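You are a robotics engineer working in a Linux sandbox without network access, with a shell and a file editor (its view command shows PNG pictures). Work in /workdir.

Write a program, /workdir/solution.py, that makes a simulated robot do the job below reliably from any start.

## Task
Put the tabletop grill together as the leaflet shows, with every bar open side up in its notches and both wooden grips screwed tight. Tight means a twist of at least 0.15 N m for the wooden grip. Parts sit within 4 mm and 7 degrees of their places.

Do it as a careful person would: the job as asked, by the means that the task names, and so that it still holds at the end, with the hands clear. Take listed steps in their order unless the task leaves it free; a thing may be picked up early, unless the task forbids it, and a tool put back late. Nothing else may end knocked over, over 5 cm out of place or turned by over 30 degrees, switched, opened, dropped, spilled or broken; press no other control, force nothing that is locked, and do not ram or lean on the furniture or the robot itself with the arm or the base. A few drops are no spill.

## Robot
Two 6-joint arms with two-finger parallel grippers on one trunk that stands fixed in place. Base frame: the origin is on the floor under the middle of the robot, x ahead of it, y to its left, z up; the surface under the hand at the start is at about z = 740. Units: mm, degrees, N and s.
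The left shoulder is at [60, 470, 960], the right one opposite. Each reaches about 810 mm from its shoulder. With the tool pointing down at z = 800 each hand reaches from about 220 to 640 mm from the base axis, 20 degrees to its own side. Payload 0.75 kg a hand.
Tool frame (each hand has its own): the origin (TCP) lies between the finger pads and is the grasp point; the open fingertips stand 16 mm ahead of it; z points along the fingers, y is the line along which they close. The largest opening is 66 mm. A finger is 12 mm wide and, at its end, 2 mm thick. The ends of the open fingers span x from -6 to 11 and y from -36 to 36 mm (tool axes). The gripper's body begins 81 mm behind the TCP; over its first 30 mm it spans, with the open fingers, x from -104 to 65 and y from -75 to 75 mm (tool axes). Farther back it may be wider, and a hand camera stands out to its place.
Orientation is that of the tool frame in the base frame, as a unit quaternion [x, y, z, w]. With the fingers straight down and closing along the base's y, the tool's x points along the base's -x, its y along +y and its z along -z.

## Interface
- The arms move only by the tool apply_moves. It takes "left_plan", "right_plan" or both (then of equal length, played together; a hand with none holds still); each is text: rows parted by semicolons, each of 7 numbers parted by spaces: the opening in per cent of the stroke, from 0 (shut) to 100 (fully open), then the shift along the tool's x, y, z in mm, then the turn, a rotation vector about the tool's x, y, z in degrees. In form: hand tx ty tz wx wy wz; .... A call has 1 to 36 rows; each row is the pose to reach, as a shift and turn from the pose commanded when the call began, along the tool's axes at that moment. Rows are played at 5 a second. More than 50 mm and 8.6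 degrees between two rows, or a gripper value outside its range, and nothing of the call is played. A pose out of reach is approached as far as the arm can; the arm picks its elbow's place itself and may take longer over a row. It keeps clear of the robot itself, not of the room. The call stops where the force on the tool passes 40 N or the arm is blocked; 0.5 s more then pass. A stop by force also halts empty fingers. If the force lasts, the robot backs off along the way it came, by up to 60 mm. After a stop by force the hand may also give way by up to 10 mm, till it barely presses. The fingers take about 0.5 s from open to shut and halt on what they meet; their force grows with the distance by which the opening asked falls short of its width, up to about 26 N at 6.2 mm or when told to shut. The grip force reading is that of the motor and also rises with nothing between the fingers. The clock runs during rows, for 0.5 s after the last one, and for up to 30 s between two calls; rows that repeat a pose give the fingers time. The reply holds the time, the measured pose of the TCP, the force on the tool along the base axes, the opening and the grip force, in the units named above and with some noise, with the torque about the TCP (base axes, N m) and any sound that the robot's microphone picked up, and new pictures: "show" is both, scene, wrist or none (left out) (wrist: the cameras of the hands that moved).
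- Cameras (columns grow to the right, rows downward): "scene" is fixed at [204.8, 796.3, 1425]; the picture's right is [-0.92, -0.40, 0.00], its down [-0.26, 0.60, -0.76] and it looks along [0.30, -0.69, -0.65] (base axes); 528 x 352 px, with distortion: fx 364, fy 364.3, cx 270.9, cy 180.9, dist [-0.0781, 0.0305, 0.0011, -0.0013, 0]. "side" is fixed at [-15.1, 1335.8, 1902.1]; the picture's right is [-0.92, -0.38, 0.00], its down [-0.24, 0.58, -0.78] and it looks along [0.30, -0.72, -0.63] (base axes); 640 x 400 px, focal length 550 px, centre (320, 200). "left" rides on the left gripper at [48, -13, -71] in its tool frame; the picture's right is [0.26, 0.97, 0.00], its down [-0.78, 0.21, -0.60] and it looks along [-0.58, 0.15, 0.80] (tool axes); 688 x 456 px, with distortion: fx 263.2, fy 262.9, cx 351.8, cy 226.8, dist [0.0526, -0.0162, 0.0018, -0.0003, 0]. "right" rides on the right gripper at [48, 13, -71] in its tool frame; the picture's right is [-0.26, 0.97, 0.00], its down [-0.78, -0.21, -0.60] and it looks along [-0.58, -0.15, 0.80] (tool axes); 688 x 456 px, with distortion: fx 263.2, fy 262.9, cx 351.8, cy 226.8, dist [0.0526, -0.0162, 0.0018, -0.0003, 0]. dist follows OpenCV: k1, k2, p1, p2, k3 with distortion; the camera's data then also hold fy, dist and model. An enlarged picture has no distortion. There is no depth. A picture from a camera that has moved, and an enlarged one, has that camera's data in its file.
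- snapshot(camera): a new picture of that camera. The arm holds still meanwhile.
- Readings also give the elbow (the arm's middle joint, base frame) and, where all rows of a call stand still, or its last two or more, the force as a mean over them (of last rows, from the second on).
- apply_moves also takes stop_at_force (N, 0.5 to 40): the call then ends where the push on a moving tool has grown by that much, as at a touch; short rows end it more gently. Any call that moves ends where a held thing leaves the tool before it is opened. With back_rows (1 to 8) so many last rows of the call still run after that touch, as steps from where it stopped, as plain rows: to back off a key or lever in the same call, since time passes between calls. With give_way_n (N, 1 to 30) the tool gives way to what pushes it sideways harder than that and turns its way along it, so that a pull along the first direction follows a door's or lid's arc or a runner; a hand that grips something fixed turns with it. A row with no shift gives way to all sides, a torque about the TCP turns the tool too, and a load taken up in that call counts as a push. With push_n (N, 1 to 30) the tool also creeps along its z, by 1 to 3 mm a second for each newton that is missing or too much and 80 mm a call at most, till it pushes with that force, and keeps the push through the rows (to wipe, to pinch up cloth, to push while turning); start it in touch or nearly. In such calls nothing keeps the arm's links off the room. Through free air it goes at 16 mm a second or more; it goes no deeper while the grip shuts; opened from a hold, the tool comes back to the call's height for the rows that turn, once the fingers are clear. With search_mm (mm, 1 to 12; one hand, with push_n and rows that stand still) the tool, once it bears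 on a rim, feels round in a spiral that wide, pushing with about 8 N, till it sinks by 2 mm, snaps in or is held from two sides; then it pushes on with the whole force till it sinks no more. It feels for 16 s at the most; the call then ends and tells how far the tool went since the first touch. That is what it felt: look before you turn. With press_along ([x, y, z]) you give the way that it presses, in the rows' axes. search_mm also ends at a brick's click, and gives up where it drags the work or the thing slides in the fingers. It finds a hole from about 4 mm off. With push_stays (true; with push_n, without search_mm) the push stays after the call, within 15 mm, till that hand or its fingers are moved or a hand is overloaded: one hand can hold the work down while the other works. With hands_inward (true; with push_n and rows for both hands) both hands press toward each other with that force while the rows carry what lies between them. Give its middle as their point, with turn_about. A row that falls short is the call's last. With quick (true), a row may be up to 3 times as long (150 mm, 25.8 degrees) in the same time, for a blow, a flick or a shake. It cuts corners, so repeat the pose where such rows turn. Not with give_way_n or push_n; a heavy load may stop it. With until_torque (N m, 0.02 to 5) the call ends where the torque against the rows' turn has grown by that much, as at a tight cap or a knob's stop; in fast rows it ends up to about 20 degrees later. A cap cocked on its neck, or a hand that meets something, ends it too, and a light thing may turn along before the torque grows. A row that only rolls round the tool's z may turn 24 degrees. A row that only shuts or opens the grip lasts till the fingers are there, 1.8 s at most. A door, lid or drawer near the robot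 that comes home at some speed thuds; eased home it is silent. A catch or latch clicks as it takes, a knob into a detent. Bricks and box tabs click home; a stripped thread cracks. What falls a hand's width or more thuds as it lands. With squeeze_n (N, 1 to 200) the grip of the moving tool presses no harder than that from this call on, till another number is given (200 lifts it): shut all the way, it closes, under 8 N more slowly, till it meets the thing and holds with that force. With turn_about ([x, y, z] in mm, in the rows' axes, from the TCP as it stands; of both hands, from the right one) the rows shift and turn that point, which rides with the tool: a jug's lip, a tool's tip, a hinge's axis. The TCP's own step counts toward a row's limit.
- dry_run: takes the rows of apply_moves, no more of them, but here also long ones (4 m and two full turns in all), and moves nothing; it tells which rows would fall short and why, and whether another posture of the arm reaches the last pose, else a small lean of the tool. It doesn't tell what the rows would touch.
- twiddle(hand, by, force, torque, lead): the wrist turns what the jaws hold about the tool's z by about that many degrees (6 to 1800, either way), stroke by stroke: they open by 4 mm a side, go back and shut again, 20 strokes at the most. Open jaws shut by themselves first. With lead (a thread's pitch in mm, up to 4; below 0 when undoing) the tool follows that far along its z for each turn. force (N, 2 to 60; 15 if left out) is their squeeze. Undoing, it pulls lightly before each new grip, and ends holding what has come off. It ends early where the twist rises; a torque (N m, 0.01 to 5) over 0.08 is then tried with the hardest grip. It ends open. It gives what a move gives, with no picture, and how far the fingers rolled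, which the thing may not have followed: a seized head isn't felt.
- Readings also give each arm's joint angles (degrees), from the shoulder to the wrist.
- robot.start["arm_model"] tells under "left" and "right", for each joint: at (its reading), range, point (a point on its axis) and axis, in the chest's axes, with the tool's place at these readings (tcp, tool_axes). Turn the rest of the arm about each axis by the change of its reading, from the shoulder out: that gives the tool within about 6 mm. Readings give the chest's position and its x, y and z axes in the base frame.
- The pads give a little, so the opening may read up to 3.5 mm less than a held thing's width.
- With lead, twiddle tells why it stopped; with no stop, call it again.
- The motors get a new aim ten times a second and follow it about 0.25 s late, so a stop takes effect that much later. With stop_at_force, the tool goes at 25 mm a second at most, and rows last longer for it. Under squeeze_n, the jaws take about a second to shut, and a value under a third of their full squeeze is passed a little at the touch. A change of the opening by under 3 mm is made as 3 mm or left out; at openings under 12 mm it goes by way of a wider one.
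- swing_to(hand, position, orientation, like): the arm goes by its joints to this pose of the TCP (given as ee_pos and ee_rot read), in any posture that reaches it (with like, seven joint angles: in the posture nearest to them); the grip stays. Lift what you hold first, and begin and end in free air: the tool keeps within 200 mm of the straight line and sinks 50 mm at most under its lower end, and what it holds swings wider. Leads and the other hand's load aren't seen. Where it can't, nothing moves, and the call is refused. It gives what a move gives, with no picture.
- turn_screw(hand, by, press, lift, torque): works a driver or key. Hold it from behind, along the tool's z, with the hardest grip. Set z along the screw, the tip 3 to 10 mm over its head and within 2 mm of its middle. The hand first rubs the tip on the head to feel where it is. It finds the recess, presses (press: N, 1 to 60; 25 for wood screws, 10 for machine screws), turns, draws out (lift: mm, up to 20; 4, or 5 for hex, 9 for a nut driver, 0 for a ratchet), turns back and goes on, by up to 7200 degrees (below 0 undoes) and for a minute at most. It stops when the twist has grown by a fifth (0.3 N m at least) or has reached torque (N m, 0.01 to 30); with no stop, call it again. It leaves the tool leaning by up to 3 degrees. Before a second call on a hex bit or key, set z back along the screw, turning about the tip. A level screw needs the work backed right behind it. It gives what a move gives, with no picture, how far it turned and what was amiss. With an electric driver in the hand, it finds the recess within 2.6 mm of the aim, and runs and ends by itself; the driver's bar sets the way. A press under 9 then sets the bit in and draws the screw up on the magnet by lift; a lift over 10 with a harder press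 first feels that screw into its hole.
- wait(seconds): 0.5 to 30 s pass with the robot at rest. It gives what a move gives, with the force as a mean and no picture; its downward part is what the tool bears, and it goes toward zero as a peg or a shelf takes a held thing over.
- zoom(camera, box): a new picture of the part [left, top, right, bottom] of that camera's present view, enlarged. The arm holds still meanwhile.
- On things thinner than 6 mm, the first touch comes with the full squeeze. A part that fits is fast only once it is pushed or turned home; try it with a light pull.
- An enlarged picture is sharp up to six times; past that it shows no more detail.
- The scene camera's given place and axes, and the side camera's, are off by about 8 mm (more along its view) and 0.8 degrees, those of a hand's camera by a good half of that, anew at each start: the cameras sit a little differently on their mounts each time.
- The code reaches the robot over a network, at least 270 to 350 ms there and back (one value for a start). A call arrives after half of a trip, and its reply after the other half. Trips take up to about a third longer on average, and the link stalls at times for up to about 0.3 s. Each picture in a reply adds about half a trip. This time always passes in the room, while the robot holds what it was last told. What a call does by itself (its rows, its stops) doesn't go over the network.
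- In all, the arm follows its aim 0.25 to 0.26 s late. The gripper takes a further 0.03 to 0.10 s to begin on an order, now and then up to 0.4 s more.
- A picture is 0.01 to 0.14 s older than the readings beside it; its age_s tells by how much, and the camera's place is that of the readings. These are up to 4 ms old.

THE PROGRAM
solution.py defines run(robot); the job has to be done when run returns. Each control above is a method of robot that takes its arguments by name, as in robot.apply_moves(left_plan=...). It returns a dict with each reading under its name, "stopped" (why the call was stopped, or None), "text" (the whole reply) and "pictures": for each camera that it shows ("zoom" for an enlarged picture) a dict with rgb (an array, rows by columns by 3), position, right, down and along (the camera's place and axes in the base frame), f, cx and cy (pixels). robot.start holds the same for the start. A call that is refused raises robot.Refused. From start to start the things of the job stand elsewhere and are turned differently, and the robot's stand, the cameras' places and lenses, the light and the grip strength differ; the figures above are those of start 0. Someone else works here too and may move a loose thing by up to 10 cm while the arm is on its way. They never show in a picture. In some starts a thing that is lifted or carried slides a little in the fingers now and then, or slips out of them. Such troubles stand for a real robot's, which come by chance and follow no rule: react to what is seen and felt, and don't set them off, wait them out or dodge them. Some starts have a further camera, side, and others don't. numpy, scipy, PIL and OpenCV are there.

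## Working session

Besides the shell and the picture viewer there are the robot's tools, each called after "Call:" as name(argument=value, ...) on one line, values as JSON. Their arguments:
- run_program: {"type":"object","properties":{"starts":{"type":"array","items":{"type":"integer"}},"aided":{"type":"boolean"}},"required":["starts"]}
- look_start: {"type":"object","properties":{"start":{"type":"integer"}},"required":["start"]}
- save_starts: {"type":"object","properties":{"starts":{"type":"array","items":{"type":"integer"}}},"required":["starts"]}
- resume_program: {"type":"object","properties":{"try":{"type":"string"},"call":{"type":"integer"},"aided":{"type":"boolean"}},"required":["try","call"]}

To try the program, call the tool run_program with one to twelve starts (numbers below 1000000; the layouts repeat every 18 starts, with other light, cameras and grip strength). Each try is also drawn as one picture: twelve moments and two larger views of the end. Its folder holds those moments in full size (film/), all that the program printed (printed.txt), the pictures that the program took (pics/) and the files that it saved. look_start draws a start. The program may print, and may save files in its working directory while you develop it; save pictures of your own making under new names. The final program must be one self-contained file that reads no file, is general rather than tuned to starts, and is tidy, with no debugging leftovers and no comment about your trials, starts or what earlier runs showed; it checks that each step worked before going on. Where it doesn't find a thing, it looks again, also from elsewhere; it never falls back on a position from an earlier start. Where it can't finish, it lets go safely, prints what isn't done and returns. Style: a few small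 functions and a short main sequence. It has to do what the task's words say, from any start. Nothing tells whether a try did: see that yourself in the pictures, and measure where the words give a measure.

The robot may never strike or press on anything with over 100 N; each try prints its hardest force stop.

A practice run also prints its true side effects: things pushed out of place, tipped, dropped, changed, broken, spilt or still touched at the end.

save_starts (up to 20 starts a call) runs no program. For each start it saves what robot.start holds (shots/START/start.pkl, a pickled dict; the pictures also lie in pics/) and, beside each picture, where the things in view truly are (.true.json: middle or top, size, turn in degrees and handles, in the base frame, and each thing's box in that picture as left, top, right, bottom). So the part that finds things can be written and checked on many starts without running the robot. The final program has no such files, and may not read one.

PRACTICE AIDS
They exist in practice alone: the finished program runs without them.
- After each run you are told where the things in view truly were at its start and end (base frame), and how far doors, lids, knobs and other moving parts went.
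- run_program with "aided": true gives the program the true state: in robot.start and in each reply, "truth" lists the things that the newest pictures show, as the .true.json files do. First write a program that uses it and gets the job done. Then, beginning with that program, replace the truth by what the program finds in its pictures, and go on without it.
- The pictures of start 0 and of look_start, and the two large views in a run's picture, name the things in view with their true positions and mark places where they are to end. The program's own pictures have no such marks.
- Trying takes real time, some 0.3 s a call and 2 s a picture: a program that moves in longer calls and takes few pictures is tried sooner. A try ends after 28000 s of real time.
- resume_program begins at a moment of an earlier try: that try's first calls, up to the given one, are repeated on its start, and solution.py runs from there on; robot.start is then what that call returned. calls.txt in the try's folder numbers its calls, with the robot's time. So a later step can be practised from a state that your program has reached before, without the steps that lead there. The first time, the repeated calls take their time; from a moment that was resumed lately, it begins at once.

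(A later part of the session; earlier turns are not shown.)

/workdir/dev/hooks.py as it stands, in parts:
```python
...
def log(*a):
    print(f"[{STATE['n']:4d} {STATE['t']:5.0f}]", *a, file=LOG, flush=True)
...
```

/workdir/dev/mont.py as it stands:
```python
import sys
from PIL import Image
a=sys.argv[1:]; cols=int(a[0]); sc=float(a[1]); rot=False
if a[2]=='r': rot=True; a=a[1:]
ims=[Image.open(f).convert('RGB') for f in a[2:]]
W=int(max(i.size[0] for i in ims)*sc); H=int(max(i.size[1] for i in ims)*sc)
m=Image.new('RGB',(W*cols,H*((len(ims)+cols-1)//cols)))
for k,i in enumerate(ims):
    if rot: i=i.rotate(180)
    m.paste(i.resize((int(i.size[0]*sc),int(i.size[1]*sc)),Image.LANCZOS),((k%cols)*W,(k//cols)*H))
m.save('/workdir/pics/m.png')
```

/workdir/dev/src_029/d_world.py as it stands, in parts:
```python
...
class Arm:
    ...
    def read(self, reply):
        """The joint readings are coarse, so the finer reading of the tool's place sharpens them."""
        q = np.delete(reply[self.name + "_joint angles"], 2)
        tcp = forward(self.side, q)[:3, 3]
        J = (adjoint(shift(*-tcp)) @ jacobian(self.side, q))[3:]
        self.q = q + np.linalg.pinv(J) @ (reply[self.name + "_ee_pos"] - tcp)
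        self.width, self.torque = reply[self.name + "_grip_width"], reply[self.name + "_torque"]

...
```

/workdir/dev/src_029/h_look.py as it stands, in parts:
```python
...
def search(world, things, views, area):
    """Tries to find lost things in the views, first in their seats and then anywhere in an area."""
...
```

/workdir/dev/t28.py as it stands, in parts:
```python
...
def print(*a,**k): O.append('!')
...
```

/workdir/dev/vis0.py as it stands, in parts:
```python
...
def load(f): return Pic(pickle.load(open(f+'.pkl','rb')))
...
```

```bash
cat /tmp/d1.txt /tmp/d2.txt | cut -c1-260; cd /workdir; R=runs/030_start112;  python3 dev/mont.py 2 1 $R/v0061.jpg $R/v0064.jpg $R/v0121.jpg $R/v0428.jpg
```

```text
1 box [409.7  14. ] rack [399.9 354.4] [ 0.6 -0.1  0.3 -2.4 -0.1 -1.1  0.   0.  -0.  -0.5  0.7 -0.4 -0.2 -0.1 -0.2 -1.   1.3 -1.1] [[0.6, 0.75, 0.68, 0.72], [0.91, 1.0, None, 0.67]] 83
2 box [408.5  13.5] rack [398.9 354.6] [ 0.8  0.2 -0.3 -2.5  0.4 -0.8  0.   0.  -0.  -0.7  1.2 -0.2 -0.2 -0.1 -0.3 -1.   1.3 -1.3] [[0.61, 0.7, 0.66, 0.7], [0.92, 1.0, None, 0.7]] 68
3 box [409.8  14.1] rack [399.9 354.6] [ 0.6 -0.1  0.3 -2.5 -0.1 -1.2  0.   0.  -0.  -0.6  0.8 -0.4 -0.2 -0.1 -0.2 -1.   1.3 -1.1] [[0.59, 0.74, 0.69, 0.72], [0.91, 1.0, None, 0.67]] 67
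4 box [410.2  12.4] rack [400.2 352.7] [ 0.7  0.1  0.3 -2.5 -0.1 -1.4  0.1 -0.1 -0.   0.  -1.5 -0.1 -0.2  0.  -0.1 -1.1  1.3 -1.1] [[0.59, 0.72, 0.68, 0.73], [0.91, 1.0, None, 0.65]] 78
5 box [408.6  13.4] rack [399.1 354.6] [ 0.8  0.2 -0.3 -2.6  0.4 -0.8  0.   0.  -0.  -0.7  1.3 -0.1 -0.2 -0.1 -0.3 -1.   1.3 -1.3] [[0.61, 0.65, 0.66, 0.71], [0.89, 1.0, None, 0.71]] 76
6 box [412.2  14.2] rack [402.2 355.8] [ 0.7  0.2  0.1 -2.5 -0.  -1.7  0.1 -0.1 -0.   0.5 -0.3  0.4 -0.3  0.1 -0.  -1.   1.4 -1.2] [[0.59, 0.5, 0.68, 0.68], [0.91, 1.0, None, 0.66]] 74
7 box [410.1  14.2] rack [400.1 354.6] [ 0.6 -0.1  0.3 -2.5 -0.1 -1.2  0.   0.  -0.  -0.5  0.6 -0.4 -0.2 -0.1 -0.2 -1.   1.3 -1.1] [[0.59, 0.72, 0.68, 0.72], [0.89, 1.0, None, 0.66]] 74
8 box [411.9   7.3] rack [399.2 338.4] [ 1.7  0.6 -0.9 -2.6  0.1 -0.2  0.1  0.1 -0.  -1.1  2.6 -0.7 -0.3  0.4  0.  -0.8  1.3 -1.4] [[0.57, 0.49, 0.66, 0.13], [0.0, 0.76, None, 0.65]] 78
     [418.1 377.8] [403.3 353.7] 173 [(186, 1.0), (312, 0.58)]
     [403.4 351.6] [402.4 352.2] 187 [(185, 1.0), (311, 0.61)]
     [388.7 325.5] [398.8 338.1] 203 [(183, 0.78), (304, 0.64)]
     [418.1 377.8] [413.6 371.9] 119 [(325, 0.52), (192, 0.67)]
     [403.4 351.6] [402.5 351.8] 184 [(310, 0.64), (185, 1.0)]
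     [388.7 325.5] [401.9 350.4] 191 [(310, 0.65), (185, 0.99)]
9 box [411.8   7.5] rack [399.1 338.6] [ 1.7  0.6 -0.9 -2.6  0.1 -0.2  0.1  0.1 -0.  -1.1  2.7 -0.7 -0.3  0.4  0.  -0.8  1.3 -1.4] [[0.56, 0.48, 0.66, 0.43], [0.0, 0.76, None, 0.65]] 78
     [417.8 378.4] [403.4 354. ] 168 [(186, 1.0), (313, 0.54)]
     [403.2 352.2] [402.3 352.5] 182 [(185, 1.0), (311, 0.6)]
     [388.5 326.1] [398.7 338.3] 197 [(183, 0.79), (305, 0.64)]
     [417.8 378.4] [413.5 372.1] 120 [(325, 0.52), (192, 0.67)]
     [403.2 352.2] [402.4 352. ] 182 [(310, 0.61), (185, 1.0)]
     [388.5 326.1] [401.4 350.5] 181 [(310, 0.59), (185, 0.99)]
10 box [408.5  13.4] rack [399.1 354.6] [ 0.8  0.2 -0.3 -2.6  0.4 -0.8  0.   0.  -0.  -0.7  1.2 -0.1 -0.2 -0.1 -0.3 -1.   1.3 -1.3] [[0.61, 0.67, 0.66, 0.7], [0.89, 1.0, None, 0.71]] 66
11 box [411.2  10.8] rack [401.9 352.3] [ 0.7 -0.2  0.6 -2.2 -0.6 -1.1  0.  -0.  -0.  -1.1  0.1 -0.6 -0.2  0.1 -0.1 -1.   1.2 -1.1] [[0.53, 0.62, 0.66, 0.66], [0.61, 0.99, None, 0.64]] 71
12 box [409.7  13.4] rack [399.8 353.5] [ 0.6 -0.1  0.3 -2.4 -0.1 -1.3  0.  -0.  -0.  -0.6 -0.2 -0.5 -0.2 -0.  -0.2 -1.   1.3 -1.1] [[0.59, 0.72, 0.68, 0.72], [0.91, 1.0, None, 0.65]] 71
13 box [408.5  13.5] rack [398.9 354.5] [ 0.8  0.2 -0.3 -2.5  0.4 -0.8  0.   0.  -0.  -0.7  1.2 -0.1 -0.2 -0.1 -0.3 -1.   1.3 -1.3] [[0.61, 0.7, 0.66, 0.7], [0.92, 1.0, None, 0.71]] 79
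14 box [409.8  14.2] rack [399.9 354.6] [ 0.6 -0.1  0.3 -2.4 -0.1 -1.2  0.   0.  -0.  -0.5  0.7 -0.4 -0.2 -0.1 -0.2 -1.   1.3 -1.1] [[0.59, 0.73, 0.69, 0.72], [0.91, 1.0, None, 0.66]] 74
15 box [408.5  11.9] rack [399.7 353.2] [ 0.9  0.2 -0.3 -2.5  0.3 -0.8  0.   0.  -0.  -0.1  0.5  0.  -0.2 -0.1 -0.3 -1.   1.3 -1.3] [[0.61, 0.66, 0.66, 0.71], [0.89, 1.0, None, 0.73]] 79
16 box [411.8   8.9] rack [403.  350.7] [ 0.8 -0.2  0.7 -2.2 -0.6 -1.2  0.  -0.1 -0.  -0.2 -1.  -0.4 -0.2  0.1 -0.1 -1.   1.2 -1.1] [[0.54, 0.6, 0.66, 0.57], [0.75, 0.98, None, 0.65]] 79
```

View /workdir/pics/m.png

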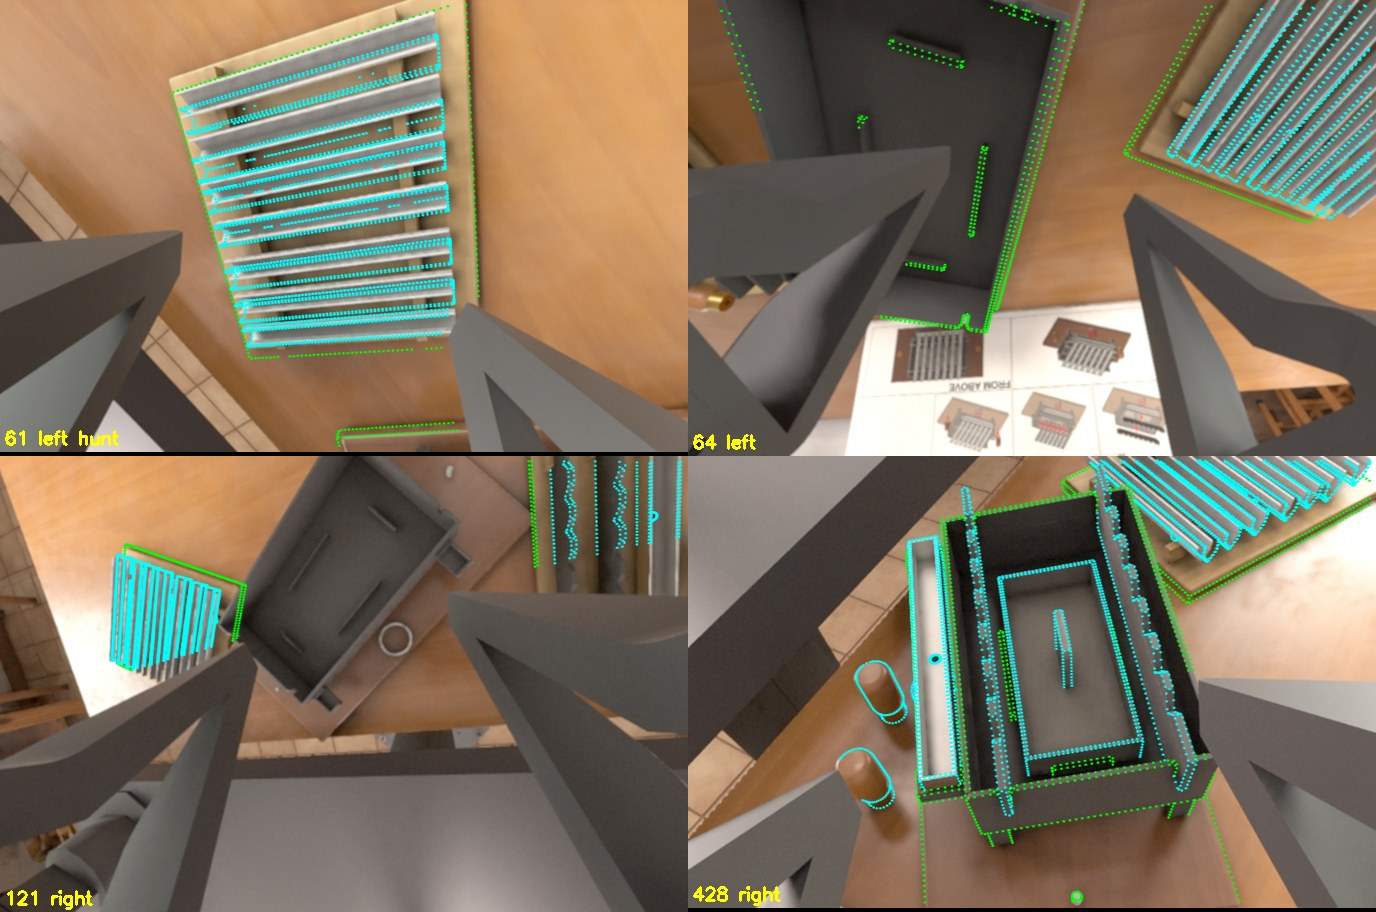

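```bash
cd /workdir; R=runs/030_start112; awk '/\[ 500/{f=1} f' $R/log.txt | grep -av "hunt\|  see\|held" | cut -c1-330 | head -24; python3 - <<'E'
import pickle,numpy as np
np.set_printoptions(precision=1,suppress=True,linewidth=200)
M=pickle.load(open('/workdir/runs/030_start112/moves.pkl','rb'))
for m in M[-4:]: print(m[0],'from',m[1],'to',m[2][-1],'aim',m[4],'q',m[5])
E
grep -n "JOINT_LOW" src/a_geom.py | head -3; sed -n '/^def inverse/,/^def joint_room/p' src/a_geom.py; sed -n '/^def joint_room/,$p' src/a_geom.py | head -12; sed -n '/^class Arm/,/^class Thing/p' src/d_world.py
```

```text
[ 500   990] FIND bar13 (np.float64(396.02497713265893), np.float64(36.834660331014696))
[ 501   999]   text apply_moves ['right hand out of reach, approached as far as the arm can: row 5 (row 5: the arm would meet the other arm; short by 4.0 mm and 0.0 degrees)']
[ 501   999] TROUBLE a pose was out of reach
[ 501   999] FIND bar13 (np.float64(396.02497713265893), np.float64(36.834660331014696))
[ 503  1002]   text apply_moves ['right hand out of reach, approached as far as the arm can: row 3 (row 3: the arm would meet the other arm; short by 26.0 mm and 2.0 degrees)']
[ 503  1002] TROUBLE a pose was out of reach
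[ 503  1002] FIND bar13 (np.float64(396.02497713265893), np.float64(36.834660331014696))
[ 503  1002] TROUBLE it found no way there; nothing moved
[ 503  1002] FIND bar13 (np.float64(396.02497713265893), np.float64(36.834660331014696))
[ 504  1004]   text apply_moves ['right hand out of reach, approached as far as the arm can: row 2 (row 2: the arm would meet the other arm; short by 25.0 mm and 2.0 degrees)']
[ 504  1004] TROUBLE a pose was out of reach
[ 504  1004] FIND bar13 (np.float64(396.02497713265893), np.float64(36.834660331014696))
[ 504  1004] TROUBLE it found no way there; nothing moved
[ 504  1004] FIND bar13 (np.float64(396.02497713265893), np.float64(36.834660331014696))
[ 505  1007]   text apply_moves ['right hand out of reach, approached as far as the arm can: row 2 (row 2: the arm would meet the other arm; short by 24.0 mm and 2.0 degrees)']
[ 505  1007] TROUBLE a pose was out of reach
[ 505  1007] FIND bar13 (np.float64(396.02497713265893), np.float64(36.834660331014696))
[ 505  1007] TROUBLE it found no way there; nothing moved
[ 505  1007] FIND bar13 (np.float64(396.02497713265893), np.float64(36.834660331014696))
[ 506  1009]   text apply_moves ['right hand out of reach, approached as far as the arm can: row 2 (row 2: the arm would meet the other arm; short by 25.0 mm and 2.0 degrees)']
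[ 506  1009] TROUBLE a pose was out of reach
[ 506  1009] FIND bar13 (np.float64(396.02497713265893), np.float64(36.834660331014696))
[ 506  1009] TROUBLE it found no way there; nothing moved
[ 506  1009] FIND bar13 (np.float64(396.02497713265893), np.float64(36.834660331014696))
left from [ 54.4  43.5  59.9  -5.6  77.2 -83.1] to [ 54.4  43.8  60.2  -5.7  76.4 -83. ] aim [ 54.4  43.5  60.3  -5.8  75.9 -82.9] q [ 54.4  43.9  60.   -5.6  76.6 -83.1]
left from [ 54.4  43.9  60.   -5.6  76.6 -83.1] to [ 54.4  44.1  60.6  -5.7  75.8 -82.9] aim [ 54.4  43.6  60.9  -5.8  75.1 -82.7] q [ 54.4  44.   61.4  -6.   75.  -82.7]
left from [ 54.4  44.   61.6  -6.   74.7 -82.7] to [ 54.8  42.3  58.9  -5.9  79.2 -82.9] aim [ 55.   39.3  58.2  -5.6  79.4 -82.9] q [ 54.8  42.   59.3  -5.9  78.9 -82.8]
left from [ 54.8  42.   59.3  -5.9  78.9 -82.8] to [ 55.5  40.9  52.9  -5.7  86.6 -83.3] aim [ 55.6  37.9  52.2  -5.5  86.8 -83.3] q [ 55.5  40.5  53.1  -5.5  86.6 -83.3]
83:JOINT_LOW = np.array([-100, -95, 31, -168, 12, -170])
125:    return np.minimum(q - JOINT_LOW, JOINT_HIGH - q).min(-1)
def inverse(side, T):
    """Joint angles for tool poses; where these are out of reach the tool falls short, with the elbow past its limit."""
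    x, y, z = np.moveaxis(T[..., :3, 3] - HAND * T[..., :3, 2] - shoulder(side), -1, 0)
    upper, crook = norm(UPPER_ARM), np.degrees(np.arctan2(UPPER_ARM[0], UPPER_ARM[2]))
    bend = np.arccos(np.clip((x * x + y * y + z * z - upper ** 2 - FOREARM ** 2) / (2 * upper * FOREARM), -1, 0.96))
    waist = np.degrees(np.arctan2(y, x))
    lean = np.degrees(np.arctan2(np.hypot(x, y), z) - np.arctan2(FOREARM * np.sin(bend), upper + FOREARM * np.cos(bend)))
    W = turn("y", -lean - bend / DEG) @ turn("z", -waist) @ T
    wrist = np.degrees([side * np.arctan2(W[..., 1, 2], W[..., 0, 2]), np.arccos(np.clip(W[..., 2, 2], -1, 1)),
                        side * np.arctan2(W[..., 2, 1], -W[..., 2, 0])])
    return np.stack([side * waist, lean - crook, bend / DEG + crook, *wrist], -1)


def joint_room(q):
def joint_room(q):
    """Degrees left to the nearest joint limit; negative beyond it."""
    return np.minimum(q - JOINT_LOW, JOINT_HIGH - q).min(-1)


def camera_mount(side):
    quaternion = (0.19172, 0.24915, -0.75234, -0.5789) if side > 0 else (0.24915, 0.19172, -0.5789, -0.75234)
    return frame([*Rotation.from_quat(quaternion).as_rotvec() / DEG, 48.2, 12.6 * side, -70.8])


class Arm:
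    """An arm's readings and errors: offsets of its six joints, of its base and of its camera."""

    def __init__(self, name, start):
        self.name, self.side = name, 1 if name == "right" else -1
        self.errors, self.slot, self.mount = np.zeros(18), None, camera_mount(self.side)
        self.aim, self.sense, self.trim, self.opening, self.held = None, np.zeros(6), np.zeros(6), OPEN, None
        self.adrift, self.squeeze = False, FULL_SQUEEZE
        self.sample = Picture(start["pictures"][name])
        self.cast = self.colour_cast()
        self.read(start)
        self.bias = (self.given_tool(start["pictures"][name]) - forward(self.side, self.q))[:3, 3]

    def colour_cast(self):
        """The fingers serve as a grey card."""
        spots = np.concatenate(mirrored([np.linspace((4, 34, 4), (12, 44, -32), 20)], 1))
        colour = np.median(self.sample.at(self.sample.log, self.sample.project(carry(inv(self.mount), spots))[None])[0], 0)
        return colour - colour.mean()

    def read(self, reply):
        """The joint readings are coarse, so the finer reading of the tool's place sharpens them."""
        q = np.delete(reply[self.name + "_joint angles"], 2)
        tcp = forward(self.side, q)[:3, 3]
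        J = (adjoint(shift(*-tcp)) @ jacobian(self.side, q))[3:]
        self.q = q + np.linalg.pinv(J) @ (reply[self.name + "_ee_pos"] - tcp)
        self.width, self.torque = reply[self.name + "_grip_width"], reply[self.name + "_torque"]

    def given_tool(self, data):
        axes = Rotation.from_matrix(np.column_stack([data["right"], data["down"], data["along"]]))
        return frame([*axes.as_rotvec() / DEG, *data["position"]]) @ inv(self.mount)

    def base(self):
        return shift(*shoulder(self.side)) @ frame(self.errors[6:12]) @ shift(*-shoulder(self.side))

    def tool(self, q=None):
        """Where the tool truly is at these joint readings."""
        return self.base() @ forward(self.side, (self.q if q is None else q) + self.errors[:6])

    def joints(self, tool):
        """The joint readings at which the tool truly is at this pose."""
        return inverse(self.side, inv(self.base()) @ tool) - self.errors[:6]

    def lens(self):
        return self.mount @ frame(self.errors[12:])

    def tool_slopes(self, q):
        return np.hstack([jacobian(self.side, q + self.errors[:6]), adjoint(shift(*shoulder(self.side))), np.zeros((6, 6))])

    def first_doubt(self):
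        """The hand may be turned by some degrees against its reading, but is shifted by some millimetres only."""
        doubt = variance([1.2, 0.8, 0.8, 2.5, 2, 2.5, 0.15, 0.15, 0.05, 2, 2, 1.2, 0.5, 0.5, 0.5, 4, 4, 8])
        middle = shift(400, -100 * self.side, 800)
        G = (adjoint(inv(middle)) @ self.tool_slopes(inverse(self.side, middle @ turn("y", 180))))[3:]
        return inv(inv(doubt) + G.T @ G / 5 ** 2)


class Thing:
```

```bash
cd /workdir; python3 - <<'E'
import re,glob,collections
C=collections.defaultdict(list)
for f in sorted(glob.glob('runs/0[23]*/log.txt')):
    L=open(f,errors='ignore').read().splitlines(); cur=None
    for i,l in enumerate(L):
        m=re.search(r'\] pick ([a-z]+)\d+',l)
        if m: cur=m[1]
        m=re.search(r'picked w (\S+)',l)
        if m and float(m[1])<2.5:
            seen=None
            for k in L[i+1:i+14]:
                if 'DROPPING' in k or 'TROUBLE' in k: seen='x';break
                if '  see ' in k:
                    q=re.findall(cur+r'\d+(!?):(\d+)/(\S+?)/',k); held=L[L.index(k)+1]; n=re.search(r'held (\w+)',held)
                    if n:
                        mm=re.search(n[1]+r'(!?):(\d+)/(\S+?)/',k); seen='seen' if mm and not mm[1] else 'unseen'
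                    break
            C[cur,seen].append(float(m[1]))
for k,v in sorted(C.items(),key=str): print(k,sorted(collections.Counter(v).items()))
E
R=runs/030_start111; grep -av "    move\|    nudge\|  see \|  roll \|    held\|  hunt\|  text\|FOUND" $R/log.txt | awk '/DROPPING/{f=1} f' | cut -c1-170 | awk '/pick bearer/{g=1} g' | head -90
```

```text
('bar', 'seen') [(0.6, 2), (0.7, 5), (0.8, 1), (0.9, 1), (1.0, 1), (1.1, 3), (1.2, 1), (1.3, 1), (1.6, 1), (2.2, 1)]
('bar', 'unseen') [(0.0, 2)]
('bar', 'x') [(1.1, 1)]
('gutter', 'seen') [(0.9, 5), (1.0, 15), (1.1, 14), (1.2, 2), (1.3, 1)]
('gutter', 'unseen') [(0.9, 1), (1.0, 1)]
('gutter', 'x') [(0.8, 1), (0.9, 1), (1.0, 2), (1.1, 3)]
('pan', 'unseen') [(1.6, 1)]
[ 469   914] pick bearer7 c=[ 544.9 -155.   766.8] yaw=-1.8 tilt=0.1
[ 480   932] picked w 3.8 [ 0.   -0.18  0.    0.62  0.    0.2 ]
[ 480   932] lower bearer7
[ 483   944] DROPPING bearer7 c=[490.  -28.7 960.3] yaw=-13.4 tilt=60.5
[ 486   948] TROUBLE dropped for practice
[ 489   954] FIND bearer7 (np.float64(504.18266096105515), np.float64(-23.092519889291964))
[ 493   960] route bearer6 19.9 right [  0.  40.   0. -30.   0. -23.] goal
[ 493   960] route bearer7 3.0 left [  0. -16.   0.   0.   0. -15.] goal
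[ 493   960] pick bearer7 c=[424.   78.  830.5] yaw=-89.9 tilt=0.9 seat1 [-0.96  0.03  0.79 -0.49 10.68 -0.03]
[ 498   970] FIND bearer7 (np.float64(423.6562153922293), np.float64(78.05788766367375))
[ 508   999] relocated bearer7 c=[418.   78.9 830.6] yaw=-90.7 tilt=1.1 seat1 [ 1.08 -0.16  0.05 -1.32  5.57  0.12]
[ 520  1018] TROUBLE the fingers shut to 0.0 mm on the bearer
[ 520  1018] FIND bearer7 (np.float64(418.61960800153787), np.float64(78.55167192496495))
[ 526  1030] VERIFY bearer7 [512.64  61.32 835.4 ] -0.8
[ 532  1048] verified False lost
[ 535  1059] route bearer6 19.9 right [  0.  40.   0. -30.   0. -23.] goal
[ 535  1059] route bearer7 3.9 left [  0.  16.   0.   0.   0. -15.] goal
[ 535  1059] pick bearer7 c=[421.3  77.5 830.6] yaw=-90.9 tilt=0.4 seat1 [ 0.37  0.11 -0.21  0.03  9.08  0.12]
[ 547  1083] TROUBLE the fingers shut to 0.0 mm on the bearer
[ 547  1083] FIND bearer7 (np.float64(426.39891262431536), np.float64(77.19326116319588))
[ 553  1095] VERIFY bearer7 [530.11 126.28 849.59] -0.84
[ 559  1112] verified True c=[534.9  67.3 787.6] yaw=86.5 tilt=152.7 seat0 [152.92  -2.77  -5.01  -7.44 -14.36  -8.  ]
[ 559  1112] route bearer6 19.9 right [  0.  40.   0. -30.   0. -23.] goal
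[ 559  1112] route bearer7 inf left [  0. -40.   0.  30.   0. -17.] goal
[ 559  1112] pick bearer6 c=[ 542.4 -193.1  766.9] yaw=-1.8 tilt=0.1
[ 568  1139] picked w 3.8 [ 0.    0.12  0.   -0.53  0.   -0.36]
[ 568  1139] lower bearer6
[ 578  1168] insert bearer6 c=[511.5  73.7 851.8] yaw=-90.7 tilt=0.8 seat0 [-0.44 -0.68  0.03  2.94 -0.88 21.26]
[ 587  1178] inserted 0.2 bearer6 [-0.14  0.19 -0.09  0.09  0.51  0.23]
[ 587  1178] let_go c=[512.8  76.2 830.8] yaw=-90.8 tilt=0.2 seat0 [-0.14  0.19 -0.09  0.09  0.51  0.23]
[ 594  1186] relocated bearer6 c=[512.7  76.3 831. ] yaw=-90.7 tilt=0.5 seat0 [ 0.44 -0.05  0.    0.14  0.54  0.4 ]
[ 594  1186] PUT bearer6 c=[512.7  76.3 831. ] yaw=-90.7 tilt=0.5 seat0 [ 0.44 -0.05  0.    0.14  0.54  0.4 ]
[ 594  1186] route bearer7 inf left [  0. -40.   0.  30.   0. -17.] goal
[ 594  1186] SHOVE bearer7 c=[534.9  67.8 788. ] yaw=86.7 tilt=152.8 seat0 [152.95  -2.77  -3.85  -7.28 -14.32  -7.6 ]
[ 594  1186] TROUBLE the fingers cannot get at the bearer
[ 594  1186] route bearer7 inf left [  0. -40.   0.  30.   0. -17.] goal
[ 594  1186] SHOVE bearer7 c=[534.9  67.8 788. ] yaw=86.7 tilt=152.8 seat0 [152.95  -2.77  -3.85  -7.28 -14.32  -7.6 ]
[ 594  1186] TROUBLE the fingers cannot get at the bearer
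[ 594  1186] route bearer7 inf left [  0. -40.   0.  30.   0. -17.] goal
[ 594  1186] SHOVE bearer7 c=[534.9  67.8 788. ] yaw=86.7 tilt=152.8 seat0 [152.95  -2.77  -3.85  -7.28 -14.32  -7.6 ]
[ 594  1186] shove right [547.41 -63.69 777.63] [ 0.03  0.44 -0.9 ] [-68.47   4.     0.  ]
[ 600  1203] FIND bearer7 (np.float64(526.4904180283086), np.float64(68.926784739421))
[ 606  1219] VERIFY bearer7 [506.15 -64.69 763.95] -0.03
[ 612  1233] verified True c=[511.2 -81.3 764.8] yaw=15.6 tilt=92.0
[ 612  1233] relocated bearer7 c=[511.2 -81.3 764.8] yaw=15.6 tilt=92.0
[ 612  1233] TROUBLE the bearer has moved
[ 612  1233] route bearer7 inf left [  0. -40.   0.  30.   0. -17.] goal
[ 612  1233] SHOVE bearer7 c=[511.2 -81.3 764.8] yaw=15.6 tilt=92.0
[ 612  1233] shove right [516.9  -98.79 763.19] [-0.21  0.75 -0.63] [-43.01 -11.99   0.  ]
[ 629  1269] TROUBLE no bearer could be taken to its place
[ 629  1269] FIND bearer7 (np.float64(506.0708997575854), np.float64(-63.18633008374819))
[ 633  1278] VERIFY bearer7 [502.07 -61.41 765.79] -0.01
[ 639  1290] verified True c=[506.2 -79.2 765.7] yaw=12.3 tilt=93.5
[ 639  1290] route bearer7 inf left [  0. -40.   0.  30.   0. -17.] goal
[ 639  1290] SHOVE bearer7 c=[506.2 -79.2 765.7] yaw=12.3 tilt=93.5
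[ 639  1290] shove right [510.01 -98.23 763.1 ] [-0.12  0.56 -0.82] [-5.93 27.23  0.  ]
[ 653  1319] TROUBLE no bearer could be taken to its place
[ 653  1319] FIND bearer7 (np.float64(502.2538467717316), np.float64(-61.201647064844586))
[ 656  1325] VERIFY bearer7 [505.33 -81.16 760.2 ] 0.01
[ 662  1338] verified True c=[505.7 -62.9 761.1] yaw=-176.9 tilt=90.1
[ 662  1338] route bearer7 inf left [  0. -40.   0.  30.   0. -17.] goal
[ 662  1338] SHOVE bearer7 c=[505.7 -62.9 761.1] yaw=-176.9 tilt=90.1
[ 662  1338] shove right [482.28 -90.1  759.14] [-0.01  0.25 -0.97] [-1.21 22.22  0.  ]
[ 674  1364] TROUBLE no bearer could be taken to its place
[ 674  1364] INSPECT
[ 680  1373] INSPECT
[ 686  1381] INSPECT
[ 692  1390] INSPECT
[ 698  1399] INSPECT
[ 704  1408] INSPECT
[ 710  1418] route grip15 16.5 left [  0. -40.   0.  -4.   0. -30.] relay [ 404. -153.  748.] 1.0
[ 710  1418] route grip16 0.6 right [  0.  -0.   0.   4.   0. -37.] goal
[ 710  1418] pick grip16 c=[ 413.6 -216.9  774.1] yaw=102.5 tilt=0.6
[ 718  1435] picked w 26.2 [ 0.    0.11  0.    0.15  0.   -0.32]
[ 718  1435] lower grip16
[ 724  1444] insert grip16 c=[441.7 -91.2 801.7] yaw=59.3 tilt=0.1 seat1 [ 0.15  0.04  0.01 -0.78  0.54 17.58]
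[ 730  1451] inserted 5.7 grip16 [ 0.03  0.03 -0.19 -0.03 -0.4   5.68]
[ 752  1508] STOPPED apply_moves stopped in row 4 (right hand): the torque grew by the amount asked; the commanded pose is now the measured one
[ 756  1512] SCREWED True
[ 763  1520] relocated grip16 c=[442.1 -90.6 784.7] yaw=59.3 tilt=0.4 seat1 [-0.25  0.21  0.   -0.17  0.32  0.57]
[ 763  1520] PUT grip16 c=[442.1 -90.6 784.7] yaw=59.3 tilt=0.4 seat1 [-0.25  0.21  0.   -0.17  0.32  0.57]
[ 763  1520] route grip15 1.2 left [  0.  -0.   0.   4.   0. -37.] goal
[ 763  1520] pick grip15 c=[584.1 239.1 765.9] yaw=-31.4 tilt=0.2
[ 777  1543] picked w 26.0 [ 0.   -0.4   0.   -2.14  0.   -1.92]
[ 777  1543] lower grip15
[ 784  1555] insert grip15 c=[446.7 247.5 803.1] yaw=-60.4 tilt=0.5 seat0 [-0.14  0.55  0.37 -2.34  0.87 19.15]
[ 795  1567] inserted 5.2 grip15 [-0.01  0.32  0.06 -1.53  0.43  5.25]
[ 818  1626] STOPPED apply_moves stopped in row 8 (left hand): the torque grew by the amount asked; the commanded pose is now the measured one
[ 822  1630] SCREWED True
[ 829  1638] relocated grip15 c=[446.2 245.6 784.6] yaw=-60.7 tilt=0.1 seat0 [-0.04 -0.04  0.03 -0.7  -0.5   0.64]
```

```bash
cd /workdir; ls; wc -l src/*; ls runs | tail -20; ls dev
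```

```text
dev
log.txt
pics
runs
shots
solution.py
src
start0
summ.py
   132 src/a_geom.py
   166 src/b_shapes.py
   137 src/c_vision.py
   219 src/d_world.py
    68 src/e_parts.py
   263 src/f_search.py
   183 src/g_motion.py
   232 src/h_look.py
   148 src/i_plan.py
   207 src/j_skills.py
   151 src/k_drag.py
   137 src/l_job.py
    17 src/z_main.py
  2060 total
025_start85
025_start87
027_start104
027_start105
027_start106
027_start90
027_start93
027_start94
027_start96
027_start99
028_start93
029_start93
030_start108
030_start111
030_start112
030_start114
030_start115
030_start117
030_start122
030_start123
ba0.py
cal.pkl
close_run.py
common.py
drop.py
e1.py
e2.py
e3.py
e4.py
e5.py
e6.py
fb0.py
fing.py
fits.pkl
hooks.py
hunt0.pkl
hunt1.pkl
lay.py
lg.sh
lib0.py
mk.sh
mkresume.py
mont.py
p1.py
parts0.py
plot.py
resume.py
rp.py
src_018
src_019
src_020
src_023
src_025
src_026
src_028
src_029
state.py
sub.py
survey_run.py
sv.py
sv2.py
t.py
t1.py
t10.py
t11.py
t12.py
t13.py
t14.py
t15.py
t16.py
t17.py
t18.py
t19.py
t2.py
t20.py
t21.py
t22.py
t23.py
t24.py
t25.py
t26.py
t27.py
t28.py
t29.py
t3.py
t30.py
t31.py
t32.py
t33.py
t34.py
t35.py
t36.py
t37.py
t38.py
t39.py
t4.py
t40.py
t41.py
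t42.py
t43.py
t44.py
t45.py
t46.py
t47.py
t48.py
t49.py
t5.py
t50.py
t51.py
t52.py
t53.py
t54.py
t55.py
t56.py
t57.py
t58.py
t59.py
t6.py
t60.py
t61.py
t62.py
t63.py
t64.py
t65.py
t65b.py
t66.py
t67.py
t6b.py
t7.py
t8.py
vis0.py
x1.py
x2.py
x3.py
```

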